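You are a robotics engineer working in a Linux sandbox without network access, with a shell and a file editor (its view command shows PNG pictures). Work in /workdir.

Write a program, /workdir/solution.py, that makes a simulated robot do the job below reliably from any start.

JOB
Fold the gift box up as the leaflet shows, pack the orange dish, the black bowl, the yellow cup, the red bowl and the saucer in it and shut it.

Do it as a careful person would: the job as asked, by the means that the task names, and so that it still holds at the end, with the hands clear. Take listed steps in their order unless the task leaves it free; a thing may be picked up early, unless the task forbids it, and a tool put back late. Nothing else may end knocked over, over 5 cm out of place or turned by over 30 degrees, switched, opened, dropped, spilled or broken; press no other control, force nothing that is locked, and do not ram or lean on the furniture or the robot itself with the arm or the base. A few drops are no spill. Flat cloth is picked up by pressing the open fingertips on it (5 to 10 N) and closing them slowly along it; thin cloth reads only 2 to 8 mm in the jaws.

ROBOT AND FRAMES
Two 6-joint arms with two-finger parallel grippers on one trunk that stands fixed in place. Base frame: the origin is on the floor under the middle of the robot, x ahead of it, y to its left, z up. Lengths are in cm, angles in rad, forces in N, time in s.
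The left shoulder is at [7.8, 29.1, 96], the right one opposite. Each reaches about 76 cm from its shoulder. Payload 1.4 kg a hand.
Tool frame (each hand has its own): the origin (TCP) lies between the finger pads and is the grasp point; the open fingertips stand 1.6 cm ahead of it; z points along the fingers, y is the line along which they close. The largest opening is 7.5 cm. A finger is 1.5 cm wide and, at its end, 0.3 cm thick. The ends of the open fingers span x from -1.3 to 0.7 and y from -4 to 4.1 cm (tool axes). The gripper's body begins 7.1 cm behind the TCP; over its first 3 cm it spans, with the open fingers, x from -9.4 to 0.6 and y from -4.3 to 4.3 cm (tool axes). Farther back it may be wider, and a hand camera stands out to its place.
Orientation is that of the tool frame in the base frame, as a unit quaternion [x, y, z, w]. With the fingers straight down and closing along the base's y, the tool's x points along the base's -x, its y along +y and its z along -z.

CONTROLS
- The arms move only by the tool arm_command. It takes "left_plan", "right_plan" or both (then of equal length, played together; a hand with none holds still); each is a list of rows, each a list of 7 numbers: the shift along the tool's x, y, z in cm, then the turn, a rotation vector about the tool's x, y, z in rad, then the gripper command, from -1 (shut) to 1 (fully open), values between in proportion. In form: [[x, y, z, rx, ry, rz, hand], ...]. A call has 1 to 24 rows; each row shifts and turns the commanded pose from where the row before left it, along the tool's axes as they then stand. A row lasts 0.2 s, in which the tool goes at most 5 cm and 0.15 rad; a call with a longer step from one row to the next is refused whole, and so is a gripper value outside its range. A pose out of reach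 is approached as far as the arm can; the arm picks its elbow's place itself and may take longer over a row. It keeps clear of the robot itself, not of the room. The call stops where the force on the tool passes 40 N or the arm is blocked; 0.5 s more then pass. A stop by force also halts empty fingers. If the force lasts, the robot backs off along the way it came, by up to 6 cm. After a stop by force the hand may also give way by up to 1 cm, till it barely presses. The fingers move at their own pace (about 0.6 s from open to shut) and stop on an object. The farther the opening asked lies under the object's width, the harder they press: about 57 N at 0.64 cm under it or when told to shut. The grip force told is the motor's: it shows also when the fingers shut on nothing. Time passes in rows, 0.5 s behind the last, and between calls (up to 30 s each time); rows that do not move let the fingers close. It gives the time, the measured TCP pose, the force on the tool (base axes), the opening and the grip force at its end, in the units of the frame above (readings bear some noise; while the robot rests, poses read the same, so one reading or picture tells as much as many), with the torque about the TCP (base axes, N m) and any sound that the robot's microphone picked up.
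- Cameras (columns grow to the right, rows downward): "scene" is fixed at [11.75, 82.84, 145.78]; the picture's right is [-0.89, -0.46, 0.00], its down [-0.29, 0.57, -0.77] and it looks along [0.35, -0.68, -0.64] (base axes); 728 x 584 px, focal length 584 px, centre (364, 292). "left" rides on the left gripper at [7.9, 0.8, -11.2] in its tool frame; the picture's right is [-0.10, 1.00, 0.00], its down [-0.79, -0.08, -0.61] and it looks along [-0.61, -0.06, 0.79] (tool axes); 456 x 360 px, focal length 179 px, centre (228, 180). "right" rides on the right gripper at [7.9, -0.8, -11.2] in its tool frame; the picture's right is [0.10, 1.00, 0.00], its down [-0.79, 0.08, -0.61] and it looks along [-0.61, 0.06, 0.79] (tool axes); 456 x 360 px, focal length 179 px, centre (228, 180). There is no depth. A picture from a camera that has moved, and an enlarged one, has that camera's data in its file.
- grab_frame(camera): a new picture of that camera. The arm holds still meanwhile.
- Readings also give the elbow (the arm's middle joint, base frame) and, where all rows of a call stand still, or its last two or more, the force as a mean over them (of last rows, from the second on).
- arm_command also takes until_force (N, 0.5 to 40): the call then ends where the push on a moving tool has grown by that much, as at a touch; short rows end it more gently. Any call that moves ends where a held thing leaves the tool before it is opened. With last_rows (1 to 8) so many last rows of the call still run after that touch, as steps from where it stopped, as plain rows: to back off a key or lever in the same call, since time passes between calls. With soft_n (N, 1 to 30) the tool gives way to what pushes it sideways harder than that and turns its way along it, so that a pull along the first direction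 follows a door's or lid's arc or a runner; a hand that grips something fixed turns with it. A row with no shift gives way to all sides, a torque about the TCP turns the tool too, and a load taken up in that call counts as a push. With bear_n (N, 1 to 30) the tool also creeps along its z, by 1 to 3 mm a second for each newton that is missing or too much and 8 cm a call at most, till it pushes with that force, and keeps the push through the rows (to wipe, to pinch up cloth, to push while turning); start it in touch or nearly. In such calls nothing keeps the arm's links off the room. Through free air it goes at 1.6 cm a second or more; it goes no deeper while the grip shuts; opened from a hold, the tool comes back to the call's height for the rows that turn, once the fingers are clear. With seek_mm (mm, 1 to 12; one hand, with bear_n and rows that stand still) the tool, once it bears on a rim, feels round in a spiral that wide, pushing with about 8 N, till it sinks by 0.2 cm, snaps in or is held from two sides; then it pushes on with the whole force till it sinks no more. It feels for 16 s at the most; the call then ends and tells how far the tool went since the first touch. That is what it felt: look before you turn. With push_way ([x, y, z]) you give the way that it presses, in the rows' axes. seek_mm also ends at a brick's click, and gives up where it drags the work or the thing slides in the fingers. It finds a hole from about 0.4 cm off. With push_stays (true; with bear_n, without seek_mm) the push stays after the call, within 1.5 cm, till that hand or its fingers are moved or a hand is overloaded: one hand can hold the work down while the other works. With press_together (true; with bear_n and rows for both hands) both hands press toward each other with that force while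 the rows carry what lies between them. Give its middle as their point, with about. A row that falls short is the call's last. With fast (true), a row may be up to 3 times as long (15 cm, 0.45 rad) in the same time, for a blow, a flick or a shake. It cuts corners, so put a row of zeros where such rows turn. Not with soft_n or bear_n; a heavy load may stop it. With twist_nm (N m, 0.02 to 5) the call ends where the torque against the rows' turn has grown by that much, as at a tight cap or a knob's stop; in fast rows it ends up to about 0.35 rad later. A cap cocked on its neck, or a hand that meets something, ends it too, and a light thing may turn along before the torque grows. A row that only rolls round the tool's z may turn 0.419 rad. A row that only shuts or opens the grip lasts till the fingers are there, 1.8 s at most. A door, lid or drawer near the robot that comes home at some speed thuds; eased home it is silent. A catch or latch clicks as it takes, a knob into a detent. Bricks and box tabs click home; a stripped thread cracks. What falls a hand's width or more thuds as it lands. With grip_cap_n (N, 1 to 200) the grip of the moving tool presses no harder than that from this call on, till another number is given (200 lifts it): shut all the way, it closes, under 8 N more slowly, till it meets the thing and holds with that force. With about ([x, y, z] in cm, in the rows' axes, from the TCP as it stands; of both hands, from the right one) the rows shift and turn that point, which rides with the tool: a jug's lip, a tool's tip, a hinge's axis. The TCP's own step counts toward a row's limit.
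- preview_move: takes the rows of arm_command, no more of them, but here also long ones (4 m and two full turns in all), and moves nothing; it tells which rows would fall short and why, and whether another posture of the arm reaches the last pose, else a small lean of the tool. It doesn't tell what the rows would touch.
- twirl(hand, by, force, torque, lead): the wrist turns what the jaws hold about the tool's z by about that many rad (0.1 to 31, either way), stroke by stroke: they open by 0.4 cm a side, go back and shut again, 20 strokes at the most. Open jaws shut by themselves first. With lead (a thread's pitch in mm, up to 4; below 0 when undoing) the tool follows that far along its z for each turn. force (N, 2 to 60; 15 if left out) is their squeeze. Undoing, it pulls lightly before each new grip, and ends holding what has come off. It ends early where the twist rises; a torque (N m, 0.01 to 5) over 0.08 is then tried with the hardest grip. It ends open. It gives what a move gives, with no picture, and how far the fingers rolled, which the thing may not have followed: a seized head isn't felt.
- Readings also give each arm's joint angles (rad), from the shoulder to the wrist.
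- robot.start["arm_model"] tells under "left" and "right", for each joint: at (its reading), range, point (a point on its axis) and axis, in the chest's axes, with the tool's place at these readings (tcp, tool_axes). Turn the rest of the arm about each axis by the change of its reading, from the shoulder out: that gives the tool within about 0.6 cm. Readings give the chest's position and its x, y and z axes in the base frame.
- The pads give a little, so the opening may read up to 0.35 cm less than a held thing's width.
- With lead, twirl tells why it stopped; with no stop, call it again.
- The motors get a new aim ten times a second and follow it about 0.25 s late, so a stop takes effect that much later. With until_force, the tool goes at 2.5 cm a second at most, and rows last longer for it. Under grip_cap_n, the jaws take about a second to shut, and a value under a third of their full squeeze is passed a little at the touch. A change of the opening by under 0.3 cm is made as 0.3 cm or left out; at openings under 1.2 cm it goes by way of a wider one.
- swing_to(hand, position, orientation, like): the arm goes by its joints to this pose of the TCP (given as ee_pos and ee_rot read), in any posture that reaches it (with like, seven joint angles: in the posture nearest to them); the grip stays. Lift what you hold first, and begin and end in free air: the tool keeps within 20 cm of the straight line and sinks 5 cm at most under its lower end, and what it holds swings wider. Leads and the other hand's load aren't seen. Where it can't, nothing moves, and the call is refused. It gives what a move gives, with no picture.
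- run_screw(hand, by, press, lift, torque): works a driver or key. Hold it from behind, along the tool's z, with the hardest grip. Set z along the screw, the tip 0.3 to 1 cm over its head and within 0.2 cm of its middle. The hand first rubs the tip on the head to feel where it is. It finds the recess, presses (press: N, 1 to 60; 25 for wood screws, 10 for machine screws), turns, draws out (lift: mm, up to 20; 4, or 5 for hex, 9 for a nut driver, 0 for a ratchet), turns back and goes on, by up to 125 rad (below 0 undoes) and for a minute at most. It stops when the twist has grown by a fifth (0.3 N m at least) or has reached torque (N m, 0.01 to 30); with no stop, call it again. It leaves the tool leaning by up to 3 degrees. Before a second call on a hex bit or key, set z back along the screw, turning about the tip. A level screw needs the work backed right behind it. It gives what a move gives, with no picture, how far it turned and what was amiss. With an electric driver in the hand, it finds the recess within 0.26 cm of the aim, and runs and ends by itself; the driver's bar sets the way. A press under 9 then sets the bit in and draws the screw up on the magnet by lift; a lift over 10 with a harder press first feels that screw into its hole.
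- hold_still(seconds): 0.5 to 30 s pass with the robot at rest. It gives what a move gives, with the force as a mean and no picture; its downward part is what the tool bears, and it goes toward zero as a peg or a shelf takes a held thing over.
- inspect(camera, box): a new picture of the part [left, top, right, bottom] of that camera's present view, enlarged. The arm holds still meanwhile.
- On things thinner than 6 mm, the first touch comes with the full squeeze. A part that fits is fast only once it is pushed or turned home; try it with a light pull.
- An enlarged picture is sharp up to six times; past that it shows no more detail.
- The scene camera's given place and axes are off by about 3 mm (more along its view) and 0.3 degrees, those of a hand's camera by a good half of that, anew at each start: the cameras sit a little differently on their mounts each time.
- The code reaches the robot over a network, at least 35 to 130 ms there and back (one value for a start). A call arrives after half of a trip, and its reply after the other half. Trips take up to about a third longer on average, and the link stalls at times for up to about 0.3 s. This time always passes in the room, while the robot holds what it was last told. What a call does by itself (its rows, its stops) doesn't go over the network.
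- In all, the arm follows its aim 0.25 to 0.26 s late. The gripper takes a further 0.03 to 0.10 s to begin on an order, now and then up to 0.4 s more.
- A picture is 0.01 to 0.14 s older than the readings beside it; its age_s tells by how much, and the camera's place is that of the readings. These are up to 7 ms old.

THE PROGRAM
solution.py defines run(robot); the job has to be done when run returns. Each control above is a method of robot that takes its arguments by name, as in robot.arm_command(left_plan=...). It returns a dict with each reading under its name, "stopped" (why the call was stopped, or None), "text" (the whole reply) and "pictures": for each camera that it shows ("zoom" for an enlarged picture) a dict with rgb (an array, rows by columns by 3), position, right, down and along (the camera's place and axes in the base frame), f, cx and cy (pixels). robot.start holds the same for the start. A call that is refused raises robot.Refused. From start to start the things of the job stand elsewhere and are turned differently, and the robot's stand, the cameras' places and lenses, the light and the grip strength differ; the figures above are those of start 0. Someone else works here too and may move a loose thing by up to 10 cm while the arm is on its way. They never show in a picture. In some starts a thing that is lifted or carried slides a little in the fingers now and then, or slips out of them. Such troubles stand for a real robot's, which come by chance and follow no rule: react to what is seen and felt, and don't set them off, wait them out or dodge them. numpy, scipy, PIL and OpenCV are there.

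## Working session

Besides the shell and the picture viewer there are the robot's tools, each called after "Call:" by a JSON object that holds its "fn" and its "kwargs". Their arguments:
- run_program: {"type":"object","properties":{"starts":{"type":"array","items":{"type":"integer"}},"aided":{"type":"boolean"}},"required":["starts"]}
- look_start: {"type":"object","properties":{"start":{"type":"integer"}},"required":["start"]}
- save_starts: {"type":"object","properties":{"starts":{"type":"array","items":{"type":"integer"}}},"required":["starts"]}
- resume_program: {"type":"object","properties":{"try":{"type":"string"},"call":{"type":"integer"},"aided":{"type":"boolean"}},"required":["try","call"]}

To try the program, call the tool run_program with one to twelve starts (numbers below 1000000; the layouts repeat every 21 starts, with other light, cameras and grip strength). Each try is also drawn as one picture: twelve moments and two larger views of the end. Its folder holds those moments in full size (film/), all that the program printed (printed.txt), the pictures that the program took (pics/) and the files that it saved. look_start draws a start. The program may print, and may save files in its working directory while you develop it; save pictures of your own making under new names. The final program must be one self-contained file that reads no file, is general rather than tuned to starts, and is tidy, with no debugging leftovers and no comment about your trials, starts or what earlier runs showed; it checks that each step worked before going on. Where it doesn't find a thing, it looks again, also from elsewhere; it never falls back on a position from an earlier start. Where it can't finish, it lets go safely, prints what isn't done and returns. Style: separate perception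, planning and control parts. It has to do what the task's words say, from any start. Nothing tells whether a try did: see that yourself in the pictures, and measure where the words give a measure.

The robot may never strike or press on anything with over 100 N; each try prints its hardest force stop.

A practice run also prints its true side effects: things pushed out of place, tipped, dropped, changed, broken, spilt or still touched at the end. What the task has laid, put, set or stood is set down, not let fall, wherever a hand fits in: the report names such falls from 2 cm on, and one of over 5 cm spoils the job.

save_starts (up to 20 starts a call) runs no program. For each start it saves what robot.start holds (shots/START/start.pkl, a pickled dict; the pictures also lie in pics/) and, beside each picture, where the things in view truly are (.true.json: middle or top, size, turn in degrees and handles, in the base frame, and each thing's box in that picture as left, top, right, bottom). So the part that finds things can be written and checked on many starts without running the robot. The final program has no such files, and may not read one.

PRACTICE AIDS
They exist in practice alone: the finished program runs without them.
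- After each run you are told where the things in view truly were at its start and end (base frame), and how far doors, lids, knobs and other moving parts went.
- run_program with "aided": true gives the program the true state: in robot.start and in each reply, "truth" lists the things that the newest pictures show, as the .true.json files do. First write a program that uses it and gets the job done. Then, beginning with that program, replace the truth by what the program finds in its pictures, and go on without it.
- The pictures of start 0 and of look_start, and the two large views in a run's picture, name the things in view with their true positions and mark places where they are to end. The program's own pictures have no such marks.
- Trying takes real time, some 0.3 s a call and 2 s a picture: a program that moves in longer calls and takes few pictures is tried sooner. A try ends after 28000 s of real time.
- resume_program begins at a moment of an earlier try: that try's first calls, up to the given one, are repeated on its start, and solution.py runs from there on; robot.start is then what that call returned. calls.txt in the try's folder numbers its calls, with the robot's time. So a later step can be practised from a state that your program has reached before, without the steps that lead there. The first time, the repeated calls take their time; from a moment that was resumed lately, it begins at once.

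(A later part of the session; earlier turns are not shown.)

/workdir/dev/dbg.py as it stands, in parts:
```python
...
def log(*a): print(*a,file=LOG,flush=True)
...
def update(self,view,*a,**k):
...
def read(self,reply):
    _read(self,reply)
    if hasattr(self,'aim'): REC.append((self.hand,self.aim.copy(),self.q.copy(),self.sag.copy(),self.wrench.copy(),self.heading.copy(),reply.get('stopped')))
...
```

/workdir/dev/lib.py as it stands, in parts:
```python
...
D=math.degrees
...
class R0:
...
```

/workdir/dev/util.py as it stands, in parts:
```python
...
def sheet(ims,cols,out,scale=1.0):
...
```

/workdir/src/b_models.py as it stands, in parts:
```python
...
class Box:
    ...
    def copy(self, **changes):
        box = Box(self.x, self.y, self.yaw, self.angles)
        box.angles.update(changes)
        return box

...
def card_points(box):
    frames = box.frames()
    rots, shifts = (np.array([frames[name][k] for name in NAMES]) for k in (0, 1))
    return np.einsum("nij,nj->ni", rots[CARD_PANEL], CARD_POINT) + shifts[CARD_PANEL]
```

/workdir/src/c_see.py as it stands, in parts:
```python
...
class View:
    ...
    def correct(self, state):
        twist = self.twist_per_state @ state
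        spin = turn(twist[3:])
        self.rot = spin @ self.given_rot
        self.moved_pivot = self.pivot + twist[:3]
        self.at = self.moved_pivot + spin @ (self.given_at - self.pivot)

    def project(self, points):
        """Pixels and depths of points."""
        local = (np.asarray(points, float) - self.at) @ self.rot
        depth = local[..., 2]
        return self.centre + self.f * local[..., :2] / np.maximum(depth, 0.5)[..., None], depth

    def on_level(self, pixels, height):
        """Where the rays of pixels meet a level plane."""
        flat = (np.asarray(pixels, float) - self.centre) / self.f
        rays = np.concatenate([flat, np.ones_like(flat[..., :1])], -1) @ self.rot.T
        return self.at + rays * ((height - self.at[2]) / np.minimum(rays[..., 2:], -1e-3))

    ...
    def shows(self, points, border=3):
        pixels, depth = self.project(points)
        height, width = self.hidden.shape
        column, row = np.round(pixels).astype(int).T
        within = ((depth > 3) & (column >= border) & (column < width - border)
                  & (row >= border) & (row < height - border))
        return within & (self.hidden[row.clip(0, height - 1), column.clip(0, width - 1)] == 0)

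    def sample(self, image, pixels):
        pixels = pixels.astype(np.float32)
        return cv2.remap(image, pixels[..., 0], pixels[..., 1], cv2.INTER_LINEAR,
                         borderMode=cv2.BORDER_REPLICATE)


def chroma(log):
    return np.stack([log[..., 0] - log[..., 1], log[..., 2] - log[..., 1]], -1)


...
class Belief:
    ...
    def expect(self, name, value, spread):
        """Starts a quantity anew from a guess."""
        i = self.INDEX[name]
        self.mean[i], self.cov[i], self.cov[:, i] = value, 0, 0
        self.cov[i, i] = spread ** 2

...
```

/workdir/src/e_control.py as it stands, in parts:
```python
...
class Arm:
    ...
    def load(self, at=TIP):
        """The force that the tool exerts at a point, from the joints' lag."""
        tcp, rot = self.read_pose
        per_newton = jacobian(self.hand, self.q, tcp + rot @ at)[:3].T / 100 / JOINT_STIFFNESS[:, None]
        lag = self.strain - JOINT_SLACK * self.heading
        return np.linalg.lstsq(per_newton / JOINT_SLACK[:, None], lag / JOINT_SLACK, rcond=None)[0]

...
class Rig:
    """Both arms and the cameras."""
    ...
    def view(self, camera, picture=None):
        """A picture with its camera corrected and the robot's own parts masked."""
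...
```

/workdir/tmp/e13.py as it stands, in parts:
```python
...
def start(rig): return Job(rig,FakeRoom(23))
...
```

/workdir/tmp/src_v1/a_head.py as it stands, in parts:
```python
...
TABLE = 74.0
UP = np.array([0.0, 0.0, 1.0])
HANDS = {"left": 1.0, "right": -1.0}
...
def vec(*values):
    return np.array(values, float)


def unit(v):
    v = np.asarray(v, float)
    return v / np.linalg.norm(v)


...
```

```bash
cd /workdir && cat dev/dbg.py dev/mk.sh dev/v.sh dev/off.py dev/lib.py dev/util.py; echo ------; cat tmp/e14.py; echo -----; cat tmp/e22.py; echo -----; cat tmp/e23.py; echo -----; cat tmp/e28.py
```

```text
import pickle, traceback, base64, time, json, zlib
np.set_printoptions(precision=2, suppress=True, linewidth=200)
LOG=open('log.txt','w')
def log(*a): print(*a,file=LOG,flush=True)
D=math.degrees; RAD=math.radians
def overlay(box,view):
    z=2 if view.rgb.shape[1]<500 else 1.25
    im=cv2.resize(view.rgb,None,fx=z,fy=z,interpolation=cv2.INTER_CUBIC).copy()
    index,points,across,miss,w=match_rims(box,view,3)
    for p,m,ww in zip(view.project(points)[0],miss,w):
        cv2.circle(im,tuple(((p+.5)*z*4).astype(int).tolist()),5,(0,255,0) if ww>.2 and abs(m)<1.5*(1 if z==2 else 2) else (255,0,0),-1,cv2.LINE_AA,2)
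    return im
class Spy:
    def __init__(s,robot,n): s.r=robot; s.n=n; s.start=robot.start; s.Refused=robot.Refused; s.truth={}; s.fresh={}; s.t=0; s.upd(robot.start)
    def upd(s,r):
        if r.get('truth'):
            s.fresh={t['name']:t for t in r['truth']}; s.truth.update(s.fresh)
        s.t=r.get('t',s.t)
    def __getattr__(s,name):
        def f(**k):
            s.n+=1
            r=getattr(s.r,name)(**k); s.upd(r)
            if 'left_wrist_force' in r: s.last=r
            if r.get('stopped'): log(s.n,'STOP',r['stopped'][:160])
            for l in r['text'].split('\n'):
                if any(w in l for w in('sound','click','hear','short','thud')): log(s.n,'TXT',l.replace('out of reach, approached as far as the arm can','SHORT')[:130]) if name!='preview_move' else 0
            return r
        return f
def tname(n): return 'gift box '+n.replace('near','left').replace('far','right').replace('wing','lid wing').replace('flap','lid flap')
def short(n): return 'Fw' if n=='far wing' else ''.join(w[0] for w in n.split()) if ' ' in n else n
def report(rig,tag='',views=()):
    s=rig.robot; b=rig.box; t=s.fresh.get('gift box')
    a=' '.join(f"{short(n)} {D(b.angles[n]):.0f}"+(f"±{D(rig.belief.spread(n)):.0f}" if rig.belief.spread(n)>.035 else '')+(f"/{s.fresh[tname(n)]['now']:.0f}" if tname(n) in s.fresh else '') for n in NAMES[1:] if abs(b.angles[n])>.04 or abs(s.fresh.get(tname(n),{}).get('now',0))>2)
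    log(f"{s.n} t{s.t:.0f} {tag} sh{rig.belief.last_fit.share:.2f}/{rig.belief.last_fit.matched}/{rig.belief.last_fit.surprise:.0f} box {b.x:.1f},{b.y:.1f},{D(b.yaw):.0f}"+(f"/{t['centre'][0]},{t['centre'][1]},{t['yaw']:.0f}"+(f" tilt{t['tilt']}" if t['tilt'] else '') if t else ''),a)
    for i,v in enumerate(views):
        cv2.imwrite(f'o{s.n:04d}_{i}.jpg',overlay(b,v)[...,::-1],[1,88])
def show(rig,hand,tag='',at=None,goal=None):
    a=rig.arms[hand]; b=rig.box; goal=goal or a.goal; at=goal.at if at is None else at
    log(f"{rig.robot.n} {tag} {hand[0]} at",b.local(a.point(at)).round(1),'goal',b.local(goal.tcp+goal.rot@at).round(1),'drot',np.degrees(b.rot.T@rotvec_of(a.pose()[1]@goal.rot.T)).round(),'F',(b.rot.T@a.load(at)).round(),'o',a.opening,a.squeeze)
def freeze(job):
    r=job.rig.robot; job.rig.robot=None; pic=job.rig.scene_picture; job.rig.scene_picture={**pic,'rgb':np.zeros_like(pic['rgb'])}
    try: return pickle.dumps((r.n,r.truth,job))
    finally: job.rig.robot=r; job.rig.scene_picture=pic
import sys, types
_m=sys.modules.setdefault('sol',types.ModuleType('sol'))
for _k,_v in list(globals().items()):
    if isinstance(_v,type) and _v.__module__==Job.__module__: setattr(_m,_k,_v)
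for _k,_v in vars(_m).items():
    if isinstance(_v,type): _v.__module__='sol'
def mark(job,tag=''):
    open(f's{job.rig.robot.n}.pkl','wb').write(zlib.compress(freeze(job))); log('MARK',job.rig.robot.n,tag)
class FakeRoom:
    def __init__(s,edge): s.edge=edge
    def table_margin(s,p): return p[...,0]-s.edge
    def obstacles(s): return np.array([[s.edge+42,y,z] for y in range(-20,21,2) for z in range(74,100,2)],float)
FakeRoom.__module__='sol'; _m.FakeRoom=FakeRoom
def tfold(rig,n): return RAD(rig.robot.truth[tname(n)]['now'])
CHEAT=False
_update=Belief.update
def update(self,view,*a,**k):
    rig=JOB.rig; before=(self.mean.copy(),self.cov.copy()); ok=_update(self,view,*a,**k)
    pickle.dump((before,{k:v for k,v in vars(view).items() if k!='log'},rig.robot.fresh,self.mean),open(f'v{rig.robot.n:04d}.pkl','wb'))
    report(rig,'look' if ok else 'NOFIT',[view])
    if CHEAT:
        b=self.box; t=rig.robot.fresh.get('gift box'); bad=[n for n in NAMES[1:] if tname(n) in rig.robot.fresh and abs(wrap(tfold(rig,n)-b.angles[n]))>.07 and n!='wall top']
        if bad or not ok or (t and math.hypot(t['centre'][0]-b.x,t['centre'][1]-b.y)>1.0):
            self.mean,self.cov=before; from_truth(rig)
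            for n in NAMES[1:]:
                if tname(n) in rig.robot.fresh: self.expect(n,tfold(rig,n),.01)
            ok=_update(self,view); log('   CHEAT',bad,ok)
    return ok
Belief.update=update
_choose=Planner.choose
def choose(self,op,box):
    t=time.time(); w=_choose(self,op,box)
    log(' choose',type(op).__name__,op.name,w and (w.hand,[x if isinstance(x,str) else round(float(x),2) for x in w.style if np.ndim(x)==0],w.holder and (np.round(w.holder.style[0],1),np.degrees(w.holder.style[1]).round(),round(D(w.holder.style[2])))),f'{time.time()-t:.1f}s'); return w
Planner.choose=choose
_move=Rig.move
VERB=True
def move(self,goals,speed=10.0,free=False,**k):
    r=_move(self,goals,speed,free,**k)
    if VERB and not free:
        for h in goals: show(self,h,'',goals[h][-1].at,goals[h][-1])
    return r
Rig.move=move
def run(robot):
    global JOB
    try:
        if STATE:
            n,truth,JOB=pickle.loads(zlib.decompress(base64.b64decode(STATE))); JOB.rig.robot=Spy(robot,n); JOB.rig.robot.truth=truth
        else: JOB=start(Rig(Spy(robot,0)))
        main(JOB)
    except Exception: log(traceback.format_exc()[-700:])
    pickle.dump(REC,open('rec.pkl','wb'))
def from_truth(rig):
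    t=rig.robot.truth['gift box']
    for n,v,s in(('x',t['centre'][0],.3),('y',t['centre'][1],.3),('yaw',RAD(t['yaw']),.015)): rig.belief.expect(n,v,s)

def trace(job,tag,hand,*names): peek(job,tag,hand,*([names] if names else []),cams=('scene',hand))
Job.trace=trace

def first_looks(job):
    for k,v,s in(('x',43,9),('y',-5,10),('yaw',0,.35)): job.belief.expect(k,v,s)
    for c in('scene','left','right'): _update(job.belief,job.rig.view(c,job.rig.robot.start['pictures'][c]))
    report(job.rig,'first')

REC=[]
_read=Arm.read
def read(self,reply):
    _read(self,reply)
    if hasattr(self,'aim'): REC.append((self.hand,self.aim.copy(),self.q.copy(),self.sag.copy(),self.wrench.copy(),self.heading.copy(),reply.get('stopped')))
Arm.read=read

def peek(job,tag,hand,names=('front wall','wall top','inner wall','near front ear','far front ear','near side','far side'),cams=('scene','left','right')):
    f={}
    for c in cams: job.rig.call('grab_frame',camera=c); f.update(job.rig.robot.fresh)
    a=job.arms[hand]; b=job.box; t=f.get('gift box',{})
    log(f"  {job.rig.robot.n} t{job.rig.robot.t:.0f} {tag}",' '.join(f"{short(n)} {f[tname(n)]['now']:.0f}" for n in names if tname(n) in f),t.get('centre'),t.get('yaw'),t.get('tilt'),f"S{a.squeeze:.0f} o{a.opening:.2f}",b.local(a.point(a.goal.at)).round(1),b.local(a.goal.point).round(1),(b.rot.T@a.load(a.goal.at)).round())
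#!/bin/bash
# usage: mk.sh body.py [run call]
cd /workdir
cat src/[a-y]_*.py dev/dbg.py > solution.py
if [ -n "$2" ]; then echo "STATE='$(base64 -w0 runs/$(printf %03d $2)_*$4/s$3.pkl)'" >> solution.py; else echo "STATE=None" >> solution.py; fi
cat $1 >> solution.py
python3 -m py_compile solution.py
#!/bin/bash
# usage: v.sh [cols] [from to | list]   (R=run number)
cd /workdir; if [ -n "$R" ]; then d=$(ls -d runs/$(printf %03d $R)_*); else d=$(ls -d runs/* | sort -V | tail -1); fi
sed -E "${Q:+s/ (fw|wt|iw|ns|nfe|nbe|fs|ffe|fbe) (8[3-9]|9[0-3])(±[0-9]+)?(\/[0-9]+)?//g}" $d/log.txt | cut -c1-230 | tail -${N:-70}
python3 - $d ${1:-3} $2 <<'P'
import sys; sys.path.insert(0,'/workdir/dev')
from util import *
f=sorted(glob.glob(sys.argv[1]+'/o*.jpg')); num=lambda x:int(os.path.basename(x)[1:5])
if len(sys.argv)>3:
    a=sys.argv[3]
    f=[x for x in f if (int(a.split('-')[0])<=num(x)<=int(a.split('-')[1]) if '-' in a else num(x) in map(int,a.split(',')))]
ims=[]
for x in f[-24:]:
    im=np.array(Image.open(x).convert('RGB')); cv2.putText(im,os.path.basename(x)[1:-4],(5,40),0,1.3,(255,255,0),3); ims.append(im)
cols=int(sys.argv[2])
if ims: sheet(ims,cols,'/workdir/tmp/a.png',min(1.0,1500/cols/max(i.shape[1] for i in ims)))
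P
exec(open('/workdir/dev/lib.py').read())
RAD=math.radians
class FakeRoom:
    def __init__(s,edge): s.edge=edge
    def table_margin(s,p): return p[...,0]-s.edge
    def obstacles(s): return np.array([[s.edge+42,y,z] for y in range(-20,21,2) for z in range(74,100,2)],float)
def st(b,**k):
    for n,v in k.items():
        for name in NAMES:
            if (''.join(w[0] for w in name.split()) if ' ' in name else name)==n: b=b.folded(name,RAD(v))
    return b
def sty(w): return w and (w.hand,[x if isinstance(x,str) else round(float(x),2) for x in w.style if np.ndim(x)==0],w.holder and (np.round(w.holder.style[0],1),np.degrees(w.holder.style[1]).round(),round(D(w.holder.style[2]))))
def fmap(pl,op,b,places):
    best={h:np.full(len(places.rows),-9.) for h in HANDS}
    for w in pl.ways(op,b):
        m=pl.way_margin(w,places); ok=np.flatnonzero(m>np.maximum(0,best[w.hand]))
        if len(ok):
            sub=Places(places.rows[ok])
            for g in w.goals:
                for q in sub.postures(w.hand,g): m[ok]=np.minimum(m[ok],platform_margin(arm_balls(w.hand,q,g.opening)))
        best[w.hand]=np.maximum(best[w.hand],m)
    return best
XS=np.arange(32,55,3); YS=np.arange(12,-25,-4); YAWS=(-30,-15,0,15,30)
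def showmaps(pl,ops):
    places=Places([(x,y,RAD(a)) for x in XS for a in YAWS for y in YS])
    maps=[]
    for op,b in ops:
        m=fmap(pl,op,b,places); maps.append((f'{type(op).__name__} {op.name} {D(op.peak):.0f}',m))
    return maps
def pr(tag,l,r=None):
    print(tag)
    ch=np.where(l>.3,np.where(r>.3,'B','L'),np.where(r>.3,'R',np.where(np.maximum(l,r)>0,'+','.'))) if r is not None else l
    for x,row in zip(XS,ch.reshape(len(XS),len(YAWS),-1)): print(x,' '.join(''.join(c) for c in row))
import types,zlib
_m=sys.modules.setdefault('sol',types.ModuleType('sol'))
for _k,_v in list(globals().items()):
    if isinstance(_v,type): setattr(_m,_k,_v)
def state(run,n): return pickle.loads(zlib.decompress(open(glob.glob(f'/workdir/runs/{run:03d}_*/s{n}.pkl')[0],'rb').read()))[2]
import glob,json,pickle,sys,time
for f in sorted(glob.glob('/workdir/src/[a-y]_*.py')): exec(compile(open(f).read(),f,'exec'))
from PIL import Image
sys.path.insert(0,'/workdir/dev')
from util import sheet,last,run as rundir,load
np.set_printoptions(precision=2, suppress=True, linewidth=200)
D=math.degrees
def overlay(box,view,z=1.5):
    im=cv2.resize(view.rgb,None,fx=z,fy=z,interpolation=cv2.INTER_CUBIC).copy()
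    h=cv2.resize(view.hidden,None,fx=z,fy=z,interpolation=cv2.INTER_NEAREST)
    im[h>0]=im[h>0]*0.6+vec(0,0,70)
    index,points,across,miss,w=match_rims(box,view,3)
    for p,m,ww in zip(view.project(points)[0],miss,w):
        cv2.circle(im,tuple(((p+.5)*z*4).astype(int).tolist()),5,(0,255,0) if ww>.2 and abs(m)<1.5 else (255,0,0),-1,cv2.LINE_AA,2)
    return im
class R0:
    def __init__(s,n):
        s.start=pickle.load(open(f'/workdir/shots/{n}/start.pkl','rb'))
        s.truth={t['name']:t for c in('left','right','scene') for t in (lambda j:j if isinstance(j,list) else j['things'])(json.load(open(f'/workdir/shots/{n}/pics/000_{c}.true.json')))}
import json,glob,os,numpy as np,cv2
from PIL import Image
np.set_printoptions(precision=2, suppress=True, linewidth=200)
def last(): return sorted(glob.glob('/workdir/runs/*'))[-1]
def run(n): return glob.glob(f'/workdir/runs/{n:03d}_*')[0]
def load(path):
    c=json.load(open(path[:-4]+'.json'))
    c={k:(np.array(v) if isinstance(v,list) else v) for k,v in c.items()}
    c['rgb']=np.array(Image.open(path).convert('RGB'))
    return c
def proj(c,P):
    d=np.asarray(P,float)-c['position']
    z=d@c['along']
    return np.stack([c['cx']+c['f']*(d@c['right'])/z,c['cy']+c['f']*(d@c['down'])/z],-1)
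def sheet(ims,cols,out,scale=1.0):
    ims=[Image.open(i).convert('RGB') if isinstance(i,str) else (Image.fromarray(i) if isinstance(i,np.ndarray) else i) for i in ims]
    w=int(max(i.width for i in ims)*scale);h=int(max(i.height for i in ims)*scale)
    W=Image.new('RGB',(w*cols,h*((len(ims)+cols-1)//cols)))
    for k,im in enumerate(ims):
        s=min(w/im.width,h/im.height)
        W.paste(im.resize((int(im.width*s),int(im.height*s)),Image.LANCZOS),((k%cols)*w,(k//cols)*h))
    W.save(out)
------
CHEAT=True; VERB=False
def up(job,n,least=15):
    for i in range(5):
        if job.box.fold(n)<RAD(least): job.prise(n)
def tryit(f,*a):
    try: f(*a)
    except Failed as e: log('FAILED',e)
def main(job):
    up(job,'inner wall'); mark(job,'prised')
    job.bend('near side',RAD(149)); mark(job,'near')
    up(job,'far side'); job.bend('far side',RAD(90)); mark(job); job.bend('far side',RAD(149)); mark(job,'far')
    for n in('near front ear','far front ear','near back ear','far back ear'):
        tryit(job.swing,n,RAD(149)); mark(job,n)
    job.raise_front(); mark(job,'raised')
    job.tuck(); mark(job,'tucked')
-----
CHEAT=True; VERB=False
def main(job):
    hand='right'; arm=job.arms[hand]; box=job.box; holder=job.arms['left'].goal
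    g=arm.goal
    def at(z,opening,down):
        p=box.point((0,-8.82+opening,z))
        return g.but(point=p,at=TIP+np.sign(g.at[1]-TIP[1])*vec(0,opening/2,0),opening=opening,force=-down*UP)
    job.insist(hand,[at(3.0,1.9,3),at(2.0,2.15,4),at(1.0,2.4,4)],4,holder,dwell=2); peek(job,'deep',hand)
    for o in (2.0,1.6,1.2,0.8,0.0):
        job.insist(hand,[at(1.0,max(o,1.0),0).but(opening=o)],4,holder,dwell=3); peek(job,f'pinch {o}',hand,cams=('scene',hand))
    mark(job,'deep pinched')
    g=at(1.0,1.0,0)
    path=[g.but(opening=o) for o in steps(0.6,2.6,0.4)]
    job.insist(hand, path + [path[-1].but(8 * UP)], 7, holder); peek(job,'free',hand)
    mark(job,'free')
-----
CHEAT=True; VERB=False
class Seat(Operation):
    touched=Raise.touched
    def __init__(s): super().__init__('inner wall',math.pi)
    def shapes(s,box): return [box]
    def support(s,box,style): return [box.point((style[0],-8,0))]
    def styles(s,box): return itertools.product((-4,0,4),(1,-1),LEANS[2:-2])
    def goals(s,box,style):
        along,flip,lean=style
        return [Goal(box.point((along,-8.15,5.4)),box.rot@ry(lean)@axes(-UP,(0,flip,0)),TIP,0.0,-20*UP)]
def main(job):
    job.lift('left',8)
    job.expect_front(90,73,106,2)
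    for n in('near side','far side','near front ear','far front ear'): job.belief.expect(n,RAD(88),.03)
    op=Seat()
    hand,style=job.get_ready(op,4)
    g=op.goals(job.box,style)[0]
    job.rig.settle(hand,unloaded(g).but(UP),0.2)
    for f in (4,8,12,16,20,25,30):
        job.insist(hand,[g.but(force=-f*UP)],4,dwell=1); peek(job,f'press {f}',hand,cams=('scene',hand))
    job.lift(hand,6); peek(job,'free',hand)
    mark(job,'seated')
-----
CHEAT=True; VERB=False
def main(job):
    op=Shut(); box=job.box; hand,other='left','right'; style=(0.0,-1,0.0,-45*DEG); holding=op.holding
    names = ("back wall", "lid", "near wing", "far wing", "flap")
    job.insist(hand,[op.goal(box,style,157*DEG).but(force=-2*UP)],4,dwell=1); job.trace('eased',hand,*names)
    for a,b in ((48,40),(40,32),(32,24)):
        job.insist(other,[holding.leaning(box,job.hold_style,l*DEG,0.1).but(force=-2*UP) for l in steps(a,b,4)],4,dwell=1); job.trace(f'lean {b}',other,*names)
    for a in (162,166,170):
        job.insist(hand,[op.goal(box,style,a*DEG).but(force=-3*UP)],4,dwell=1); job.trace(f'{a}',hand,*names)
    mark(job,'in')
    path=[holding.leaning(box,job.hold_style,l*DEG,0.4) for l in steps(24,45,7)]
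    job.insist(other,path+[path[-1].backed(2),path[-1].backed(7)],5); job.trace('alone',other,*names)
    for press in (4, 8):
        job.insist(hand, [op.goal(box, style, math.pi).but(force=-press * UP)], 5, dwell=2)
        job.trace(f"press {press}", hand, *names)
    job.rig.call("hold_still", seconds=4)
    job.lift(hand, 15)
    for _ in range(3):
        job.trace("free", hand, *names)
        job.rig.call("hold_still", seconds=20)
```

```bash
cd /workdir && python3 - <<'E'
exec(open('dev/lib.py').read())
r=R0(10)
for k,t in r.truth.items():
    if not k.startswith('gift box '): print({a:b for a,b in t.items() if a not in('box',)})
for n in range(21):
    r=R0(n)
    print(n,[ (k[:6],t.get('centre') or t.get('top')) for k,t in r.truth.items() if not k.startswith('gift box') and k not in ('orange dish','black bowl','yellow cup','red bowl','saucer')])
ims=[]
for n in (0,5,13):
    for c in('scene','left','right'): ims.append(R0(n).start['pictures'][c]['rgb'])
sheet(ims,3,'tmp/a.png',0.75)
E
```

```text
{'name': 'gift box', 'centre': [40.1, -16.2, 74.1], 'size': [16.3, 17.3, 0.3], 'yaw': 5.0, 'tilt': 0, 'foot_top_z': [74.0, 74.3]}
{'name': 'orange dish', 'centre': [41.8, -42.2, 74.9], 'size': [5.0, 5.0, 1.9], 'yaw': -41.0, 'tilt': 0, 'foot_top_z': [74.0, 75.9]}
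{'name': 'black bowl', 'centre': [30.1, -39.9, 75.0], 'size': [4.4, 4.4, 2.0], 'yaw': -173.0, 'tilt': 0, 'foot_top_z': [74.0, 76.0]}
{'name': 'yellow cup', 'centre': [54.6, -53.0, 75.1], 'size': [4.0, 4.0, 2.2], 'yaw': 9.0, 'tilt': 0, 'foot_top_z': [74.0, 76.2]}
{'name': 'red bowl', 'centre': [59.4, 13.5, 75.0], 'size': [4.8, 4.8, 2.0], 'yaw': -95.0, 'tilt': 0, 'foot_top_z': [74.0, 76.0]}
{'name': 'saucer', 'centre': [48.7, 35.3, 74.8], 'size': [5.4, 5.4, 1.6], 'yaw': -85.0, 'tilt': 0, 'foot_top_z': [74.0, 75.6]}
0 []
1 []
2 []
3 []
4 []
5 []
6 []
7 []
8 []
9 []
10 []
11 []
12 []
13 []
14 []
15 []
16 []
17 []
18 []
19 []
20 []
```

View /workdir/tmp/a.png

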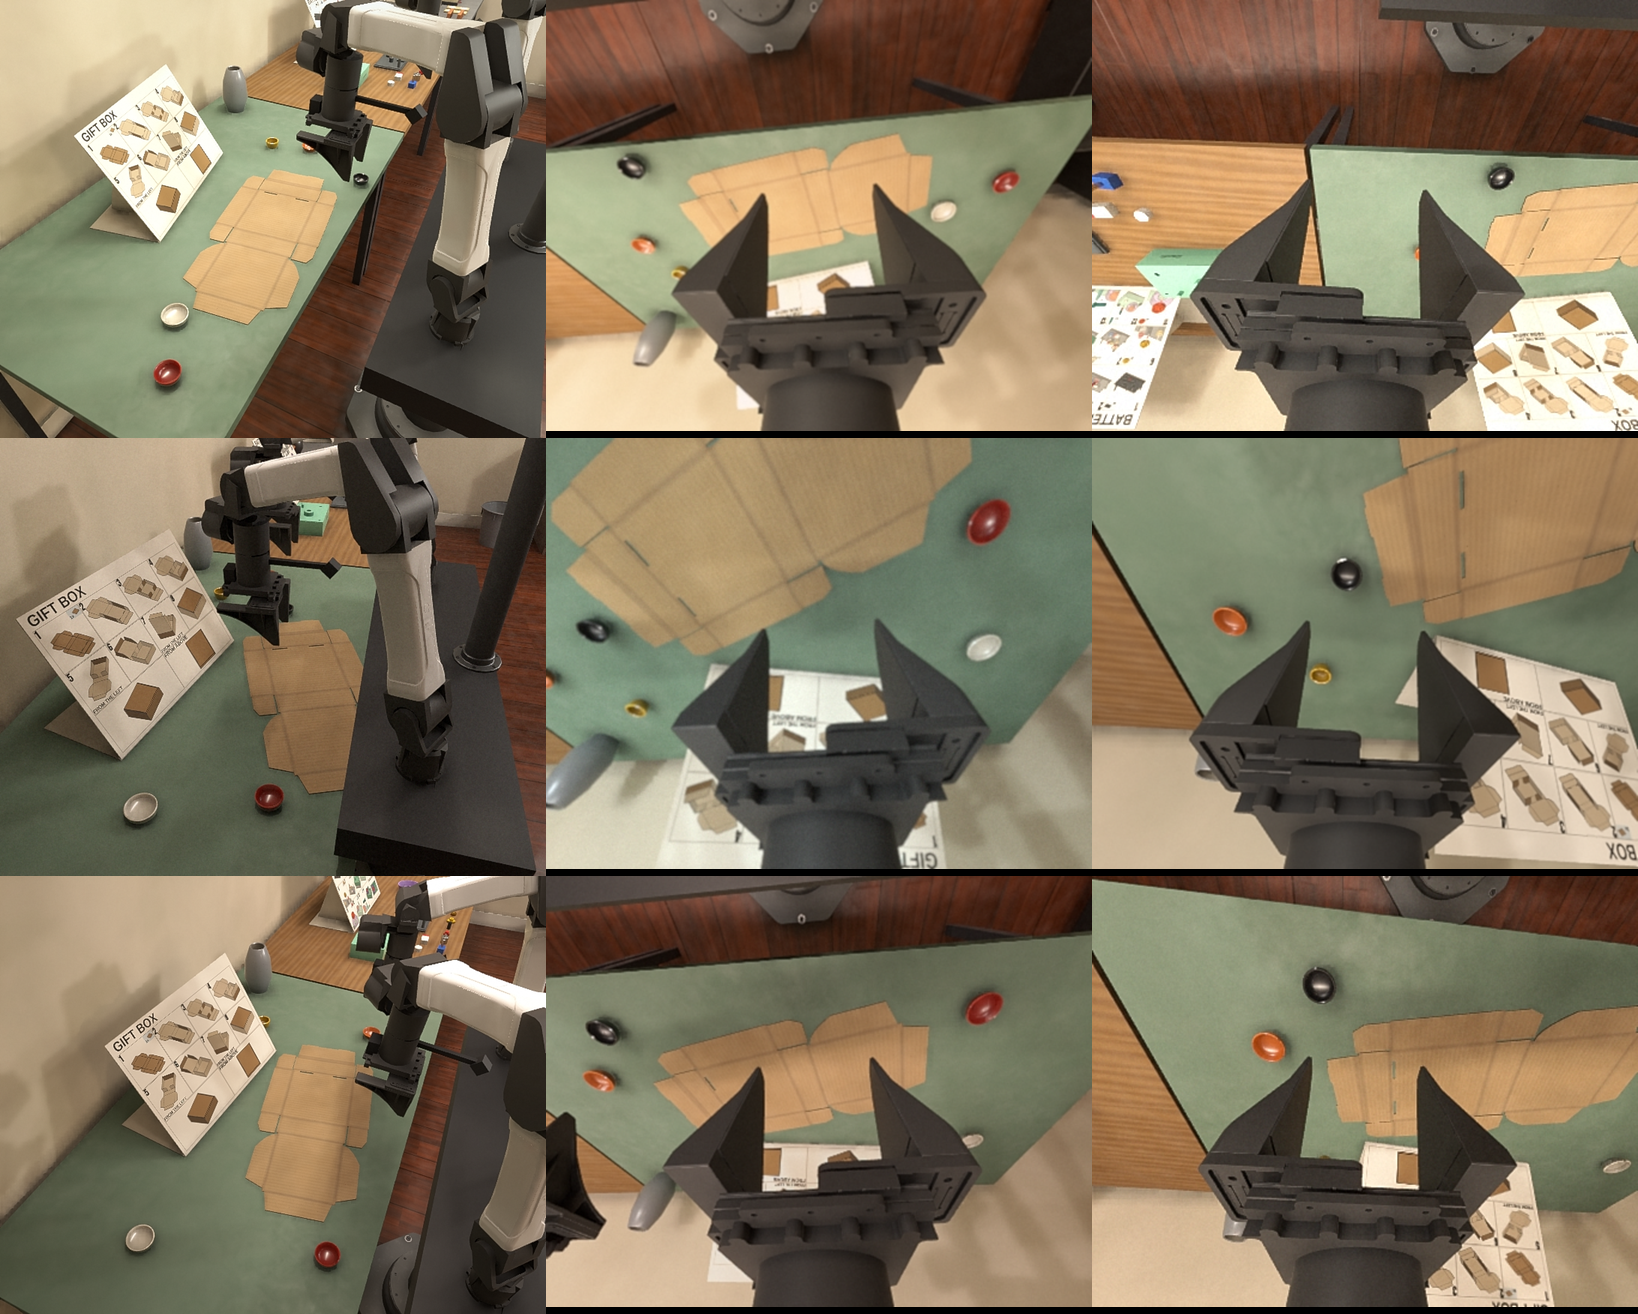

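```bash
cd /workdir && cat > tmp/c1.py <<'E'
exec(open('dev/lib.py').read())
DN=['orange dish','black bowl','yellow cup','red bowl','saucer']
out={}
for n in range(40):
    r=R0(n); rig=Rig(r)
    for k,v,s in(('x',43,9),('y',-5,10),('yaw',0,.35)): rig.belief.expect(k,v,s)
    views=[];oks=[]
    for c in('scene','left','right'):
        v=rig.view(c,r.start['pictures'][c]); oks.append(rig.belief.update(v)); views.append(v)
    t=r.truth['gift box']; b=rig.box
    print(n,oks,round(b.x-t['centre'][0],1),round(b.y-t['centre'][1],1),round(D(b.yaw)-t['yaw'],1),[v.card.round(2) for v in views],flush=True)
    for v in views: v.correct(rig.belief.mean)
    out[n]=(views,rig.belief,oks)
import types
_m=sys.modules.setdefault('sol',types.ModuleType('sol'))
for _k,_v in list(globals().items()):
    if isinstance(_v,type) and _v.__module__=='__main__': setattr(_m,_k,_v); _v.__module__='sol'
for n,(views,b,oks) in out.items():
    for v in views: del v.log
pickle.dump(out,open('tmp/first.pkl','wb'))
E
time python3 tmp/c1.py
```

```text
0 [np.True_, np.True_, np.True_] -0.2 0.3 -0.3 [array([ 0.19, -0.35], dtype=float32), array([ 0.22, -0.35], dtype=float32), array([ 0.21, -0.34], dtype=float32)]
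1 [np.True_, np.True_, np.True_] -0.1 -0.2 -0.2 [array([ 0.23, -0.34], dtype=float32), array([ 0.21, -0.33], dtype=float32), array([ 0.21, -0.33], dtype=float32)]
2 [np.True_, np.True_, np.True_] 0.4 -0.1 -0.1 [array([ 0.22, -0.38], dtype=float32), array([ 0.23, -0.4 ], dtype=float32), array([ 0.23, -0.4 ], dtype=float32)]
3 [np.True_, np.True_, np.True_] 0.1 0.0 -0.7 [array([ 0.18, -0.35], dtype=float32), array([ 0.18, -0.35], dtype=float32), array([ 0.25, -0.39], dtype=float32)]
4 [np.True_, np.True_, np.True_] 0.2 -0.3 0.0 [array([ 0.23, -0.4 ], dtype=float32), array([ 0.22, -0.39], dtype=float32), array([ 0.23, -0.38], dtype=float32)]
5 [np.True_, np.True_, np.True_] -0.1 -0.0 0.3 [array([ 0.26, -0.36], dtype=float32), array([ 0.16, -0.31], dtype=float32), array([ 0.24, -0.35], dtype=float32)]
6 [np.True_, np.True_, np.True_] 0.1 -0.2 0.2 [array([ 0.27, -0.37], dtype=float32), array([ 0.23, -0.37], dtype=float32), array([ 0.13, -0.31], dtype=float32)]
7 [np.True_, np.True_, np.True_] 0.1 0.3 -0.1 [array([ 0.21, -0.38], dtype=float32), array([ 0.21, -0.39], dtype=float32), array([ 0.2 , -0.38], dtype=float32)]
8 [np.True_, np.True_, np.True_] 0.1 -0.1 0.2 [array([ 0.25, -0.36], dtype=float32), array([ 0.24, -0.36], dtype=float32), array([ 0.23, -0.35], dtype=float32)]
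9 [np.True_, np.True_, np.True_] 0.2 -0.1 0.5 [array([ 0.22, -0.35], dtype=float32), array([ 0.23, -0.36], dtype=float32), array([ 0.23, -0.36], dtype=float32)]
10 [np.True_, np.True_, np.True_] -0.1 0.1 -0.2 [array([ 0.24, -0.32], dtype=float32), array([ 0.2 , -0.32], dtype=float32), array([ 0.22, -0.31], dtype=float32)]
11 [np.True_, np.True_, np.True_] -0.1 -0.2 -0.2 [array([ 0.23, -0.37], dtype=float32), array([ 0.19, -0.32], dtype=float32), array([ 0.21, -0.34], dtype=float32)]
12 [np.True_, np.True_, np.True_] 0.3 -0.1 0.2 [array([ 0.26, -0.41], dtype=float32), array([ 0.25, -0.42], dtype=float32), array([ 0.26, -0.41], dtype=float32)]
13 [np.True_, np.True_, np.True_] 0.1 0.1 0.1 [array([ 0.24, -0.36], dtype=float32), array([ 0.26, -0.35], dtype=float32), array([ 0.25, -0.37], dtype=float32)]
14 [np.True_, np.True_, np.True_] -0.1 -0.1 -0.4 [array([ 0.26, -0.37], dtype=float32), array([ 0.21, -0.34], dtype=float32), array([ 0.23, -0.36], dtype=float32)]
15 [np.True_, np.True_, np.True_] 0.0 -0.3 0.5 [array([ 0.24, -0.38], dtype=float32), array([ 0.22, -0.38], dtype=float32), array([ 0.2 , -0.37], dtype=float32)]
16 [np.True_, np.True_, np.True_] 0.1 -0.6 0.3 [array([ 0.21, -0.34], dtype=float32), array([ 0.26, -0.4 ], dtype=float32), array([ 0.2 , -0.38], dtype=float32)]
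17 [np.True_, np.True_, np.True_] 0.3 -0.2 -0.6 [array([ 0.2 , -0.31], dtype=float32), array([ 0.2 , -0.32], dtype=float32), array([ 0.25, -0.33], dtype=float32)]
18 [np.True_, np.True_, np.True_] 0.0 -0.0 0.1 [array([ 0.19, -0.32], dtype=float32), array([ 0.21, -0.35], dtype=float32), array([ 0.2 , -0.34], dtype=float32)]
19 [np.True_, np.True_, np.True_] 0.1 0.1 0.4 [array([ 0.26, -0.26], dtype=float32), array([ 0.27, -0.38], dtype=float32), array([ 0.25, -0.35], dtype=float32)]
20 [np.True_, np.True_, np.True_] 0.1 0.4 -0.2 [array([ 0.25, -0.36], dtype=float32), array([ 0.22, -0.34], dtype=float32), array([ 0.24, -0.35], dtype=float32)]
21 [np.False_, np.True_, np.True_] -0.2 0.0 -0.2 [array([ 0.18, -0.29], dtype=float32), array([ 0.19, -0.27], dtype=float32), array([ 0.16, -0.28], dtype=float32)]
22 [np.True_, np.True_, np.True_] -0.0 -0.1 -0.6 [array([ 0.2 , -0.34], dtype=float32), array([ 0.17, -0.32], dtype=float32), array([ 0.18, -0.33], dtype=float32)]
23 [np.True_, np.True_, np.True_] -0.2 -0.3 0.3 [array([ 0.23, -0.44], dtype=float32), array([ 0.22, -0.38], dtype=float32), array([ 0.2 , -0.37], dtype=float32)]
24 [np.True_, np.True_, np.True_] -0.0 0.1 -0.3 [array([ 0.24, -0.34], dtype=float32), array([ 0.24, -0.33], dtype=float32), array([ 0.24, -0.32], dtype=float32)]
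25 [np.True_, np.True_, np.True_] 0.3 -0.3 0.0 [array([ 0.19, -0.33], dtype=float32), array([ 0.21, -0.33], dtype=float32), array([ 0.22, -0.33], dtype=float32)]
26 [np.True_, np.True_, np.True_] 0.1 0.1 0.5 [array([ 0.24, -0.4 ], dtype=float32), array([ 0.22, -0.39], dtype=float32), array([ 0.23, -0.39], dtype=float32)]
27 [np.True_, np.True_, np.True_] 0.0 -0.2 0.3 [array([ 0.24, -0.36], dtype=float32), array([ 0.21, -0.33], dtype=float32), array([ 0.22, -0.32], dtype=float32)]
28 [np.True_, np.True_, np.True_] -0.1 0.4 -0.1 [array([ 0.27, -0.37], dtype=float32), array([ 0.27, -0.37], dtype=float32), array([ 0.24, -0.36], dtype=float32)]
29 [np.True_, np.True_, np.True_] -0.3 0.2 0.3 [array([ 0.26, -0.41], dtype=float32), array([ 0.2 , -0.38], dtype=float32), array([ 0.16, -0.37], dtype=float32)]
30 [np.True_, np.True_, np.True_] 0.3 -0.2 0.4 [array([ 0.24, -0.36], dtype=float32), array([ 0.2 , -0.35], dtype=float32), array([ 0.22, -0.34], dtype=float32)]
31 [np.True_, np.True_, np.True_] -0.1 0.2 -0.2 [array([ 0.24, -0.37], dtype=float32), array([ 0.23, -0.34], dtype=float32), array([ 0.26, -0.37], dtype=float32)]
32 [np.True_, np.True_, np.True_] -0.2 0.3 -0.3 [array([ 0.2 , -0.34], dtype=float32), array([ 0.17, -0.3 ], dtype=float32), array([ 0.18, -0.31], dtype=float32)]
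33 [np.True_, np.True_, np.True_] 0.1 0.2 0.4 [array([ 0.19, -0.35], dtype=float32), array([ 0.21, -0.33], dtype=float32), array([ 0.25, -0.35], dtype=float32)]
34 [np.True_, np.True_, np.True_] 0.2 0.1 -0.1 [array([ 0.22, -0.33], dtype=float32), array([ 0.21, -0.35], dtype=float32), array([ 0.23, -0.33], dtype=float32)]
35 [np.True_, np.True_, np.True_] -0.2 0.0 0.3 [array([ 0.19, -0.3 ], dtype=float32), array([ 0.19, -0.31], dtype=float32), array([ 0.23, -0.32], dtype=float32)]
36 [np.True_, np.True_, np.True_] 0.3 0.1 0.5 [array([ 0.2 , -0.34], dtype=float32), array([ 0.19, -0.35], dtype=float32), array([ 0.19, -0.34], dtype=float32)]
37 [np.True_, np.True_, np.True_] 0.0 -0.3 0.5 [array([ 0.18, -0.29], dtype=float32), array([ 0.18, -0.29], dtype=float32), array([ 0.21, -0.32], dtype=float32)]
38 [np.True_, np.True_, np.True_] 0.1 -0.1 -0.6 [array([ 0.24, -0.38], dtype=float32), array([ 0.22, -0.38], dtype=float32), array([ 0.22, -0.38], dtype=float32)]
39 [np.True_, np.True_, np.True_] 0.2 0.3 0.3 [array([ 0.23, -0.36], dtype=float32), array([ 0.22, -0.34], dtype=float32), array([ 0.21, -0.33], dtype=float32)]
real	0m31.513s
user	0m41.928s
sys	0m2.510s
```

```bash
cd /workdir && cat >> dev/off.py <<'E'
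DN=['orange dish','black bowl','yellow cup','red bowl','saucer']
def firsts():
    out=pickle.load(open('/workdir/tmp/first.pkl','rb'))
    for views,b,oks in out.values():
        for v in views: v.log=np.log(cv2.GaussianBlur(v.rgb.astype(np.float32), (0, 0), 0.7) + 6)
    return out
E
cat > tmp/c2.py <<'E'
exec(open('dev/off.py').read())
F=firsts()
S={k:[] for k in DN+['table']}; crops={k:[] for k in DN}
for n,(views,b,oks) in F.items():
    r=R0(n)
    for v in views:
        box=b.box
        cp=card_points(box); cp=cp[v.shows(cp)]
        cl=np.median(v.sample(v.log,v.project(cp)[0][None])[0].mean(1)) if len(cp) else np.nan
        for k in DN:
            if k not in r.truth: continue
            t=r.truth[k]; c=vec(*t['centre'][:2],TABLE+t['size'][2]); R=t['size'][0]/2
            pts=np.array([c+R*f*vec(math.cos(a),math.sin(a),0) for f in(.2,.5,.7) for a in np.arange(10)*.628])
            ring=np.array([c*vec(1,1,0)+TABLE*UP+(R+3.5)*vec(math.cos(a),math.sin(a),0) for a in np.arange(10)*.628])
            if v.shows(pts).all() and v.shows(ring).all():
                l=v.sample(v.log,v.project(pts)[0][None])[0]; l2=v.sample(v.log,v.project(ring)[0][None])[0]
                S[k].append([*np.median(chroma(l),0),np.median(l.mean(1))-np.median(l2.mean(1))])
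                S['table'].append([*np.median(chroma(l2),0),np.median(l2.mean(1))-cl])
                p,d=v.project(c); w=R*1.6*v.f/d
                if len(crops[k])<14 and (n*7)%5<2: crops[k].append(cv2.warpAffine(v.rgb,np.float32([[50/w,0,50-p[0]*50/w],[0,50/w,50-p[1]*50/w]]),(100,100),flags=cv2.INTER_CUBIC))
for k,s in S.items():
    s=np.array(s); print(k,len(s),np.nanpercentile(s,[0,3,50,97,100],axis=0).T.round(2).tolist())
sheet([c for k in DN for c in crops[k]],14,'tmp/a.png')
# top views
ims=[]
gx,gy=np.meshgrid(np.arange(100,5,-.5),np.arange(85,-85,-.5),indexing='ij'); G=np.stack([gx,gy,0*gx+TABLE],-1)
for n in range(21):
    views=F[n][0]; im=np.zeros(G.shape,np.uint8)
    for v in views[::-1]:
        ok=v.shows(G.reshape(-1,3)).reshape(gx.shape); s=v.sample(v.rgb,v.project(G)[0]); im[ok]=s[ok]
    cv2.putText(im,str(n),(3,18),0,.6,(255,255,0),2)
    for h in HANDS: cv2.circle(im,(int((85-30*HANDS[h])*2),188),120,(255,255,255),1)
    ims.append(im)
sheet(ims,4,'tmp/b.png')
E
python3 tmp/c2.py
```

```text
orange dish 51 [[0.39, 0.42, 0.57, 0.66, 0.68], [-0.67, -0.65, -0.5, -0.36, -0.33], [-0.43, -0.3, -0.2, -0.11, -0.08]]
black bowl 51 [[-0.05, -0.02, 0.08, 0.12, 0.12], [-0.17, -0.14, -0.08, -0.02, -0.01], [-1.48, -1.3, -0.85, -0.64, -0.52]]
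yellow cup 51 [[0.16, 0.19, 0.29, 0.34, 0.35], [-1.35, -1.28, -0.83, -0.55, -0.51], [-0.75, -0.73, -0.35, -0.11, -0.09]]
red bowl 52 [[0.48, 0.62, 0.83, 0.97, 0.97], [-0.24, -0.24, -0.18, -0.09, -0.09], [-0.71, -0.64, -0.44, -0.1, -0.01]]
saucer 47 [[0.01, 0.02, 0.08, 0.12, 0.13], [-0.2, -0.19, -0.14, -0.07, -0.04], [0.35, 0.38, 0.46, 0.54, 0.54]]
table 252 [[-0.17, -0.15, -0.08, 0.01, 0.23], [-0.35, -0.28, -0.22, -0.16, -0.1], [-0.87, -0.36, -0.07, 0.09, 0.21]]
```

View /workdir/tmp/a.png

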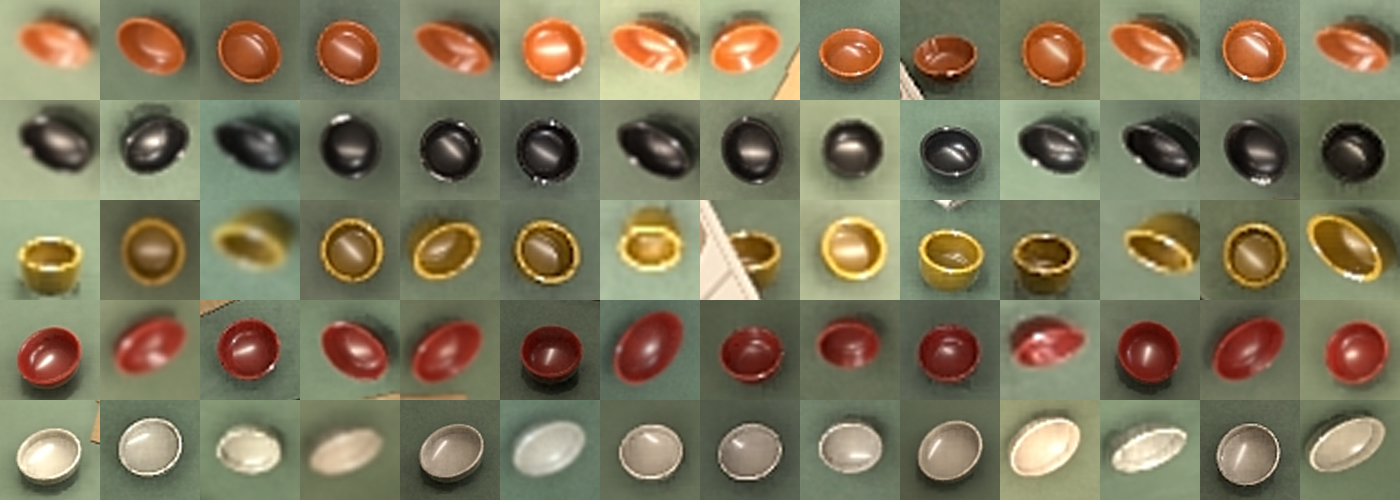

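View /workdir/tmp/b.png

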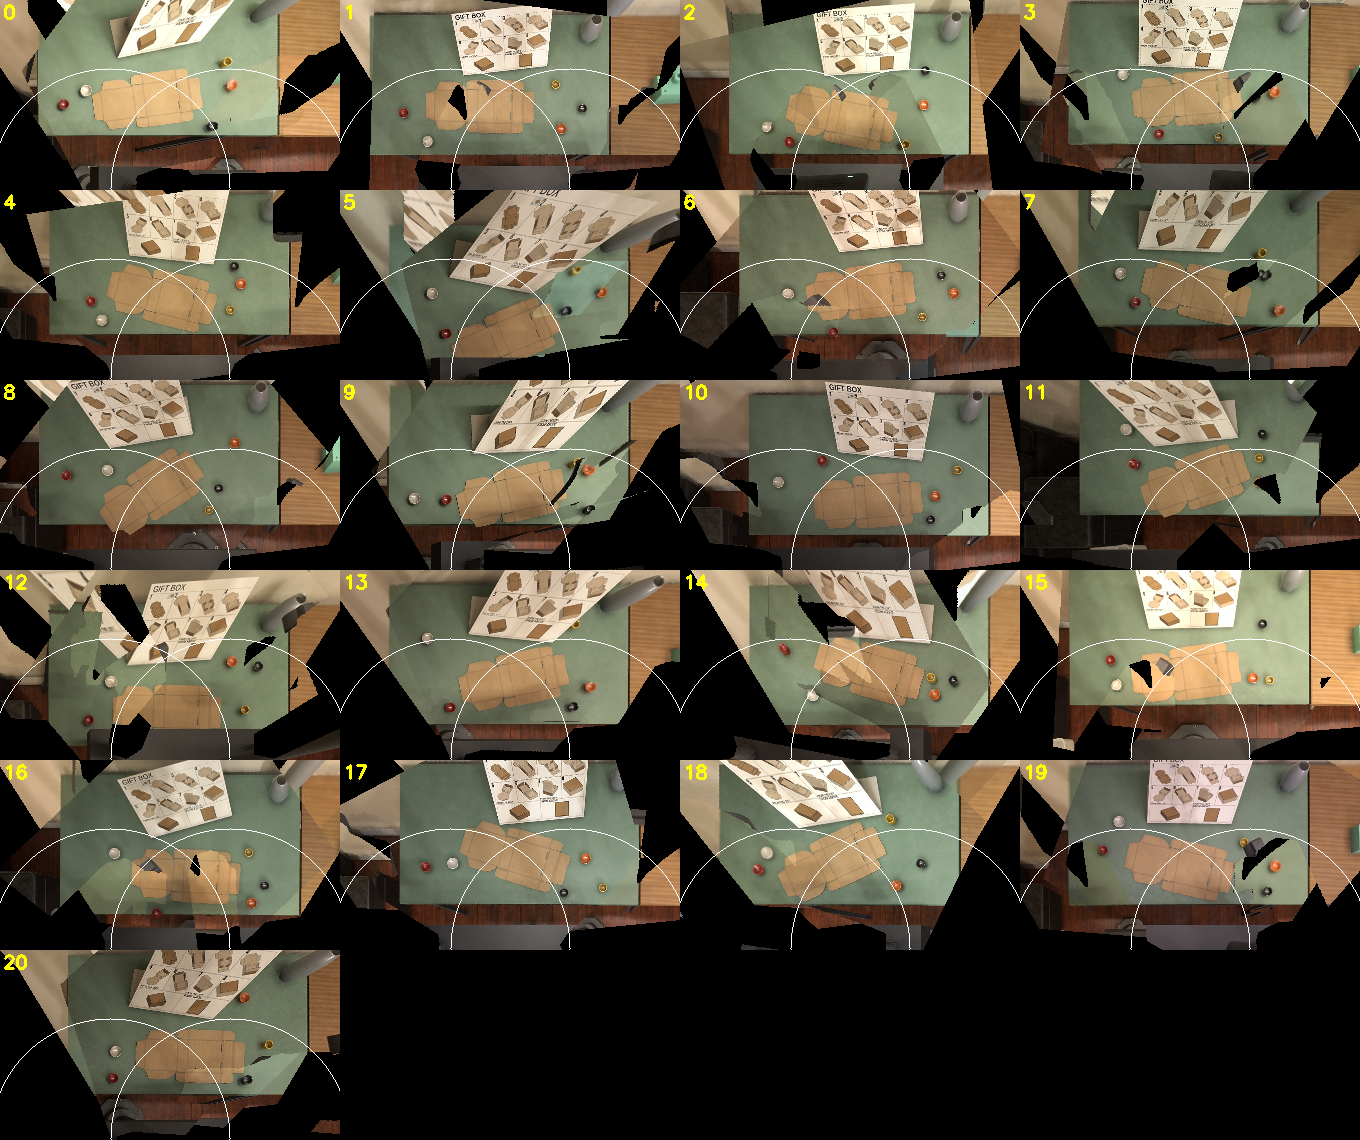

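```bash
cd /workdir && cat > tmp/c3.py <<'E'
exec(open('dev/off.py').read())
F=firsts()
for n,px in((0,[(160,241),(224,152),(165,66),(74,136)]),(5,[(121,759-438),(234,639-438),(173,530-438),(15,620-438)]),(13,[(186,1157-876),(275,1046-876),(225,954-876),(105,1047-876)])):
    v=F[n][0][0]; px=np.array(px)/.75
    a,b=v.on_level(px[:2],TABLE); u=unit(b-a)
    tops=[]
    for p,base in((px[2],b),(px[3],a)):
        ray=v.on_level(p,TABLE)-v.at; t=((base-v.at)@u)/(ray@u); tops.append(v.at+t*ray-base)
    print(n,a,b,np.linalg.norm(b-a),[(round(np.hypot(*t[:2]),1),round(t[2],1)) for t in tops])
# chroma images
ims=[]
for n in (19,5,14,23):
    for v in F[n][0]:
        c=chroma(v.log); g=-(c[...,0]+c[...,1])/2; s=g-c[...,0]*.7
        im=np.clip((s+.1)/.5*255,0,255).astype(np.uint8); im=cv2.applyColorMap(im,cv2.COLORMAP_JET)[...,::-1].copy(); im[v.hidden>0]=0
        ims.append(im)
sheet(ims,3,'tmp/a.png',.55)
E
python3 tmp/c3.py
```

```text
0 [71.26 26.37 74.  ] [ 79.46 -15.36  74.  ] 42.525000815066804 [(np.float64(15.9), np.float64(25.4)), (np.float64(15.3), np.float64(26.0))]
5 [56.71 30.68 74.  ] [ 48.61 -11.28  74.  ] 42.73962249238341 [(np.float64(14.3), np.float64(25.7)), (np.float64(15.3), np.float64(25.8))]
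13 [67.92 21.32 74.  ] [ 64.95 -22.52  74.  ] 43.939537645608524 [(np.float64(14.6), np.float64(25.0)), (np.float64(14.3), np.float64(26.8))]
```

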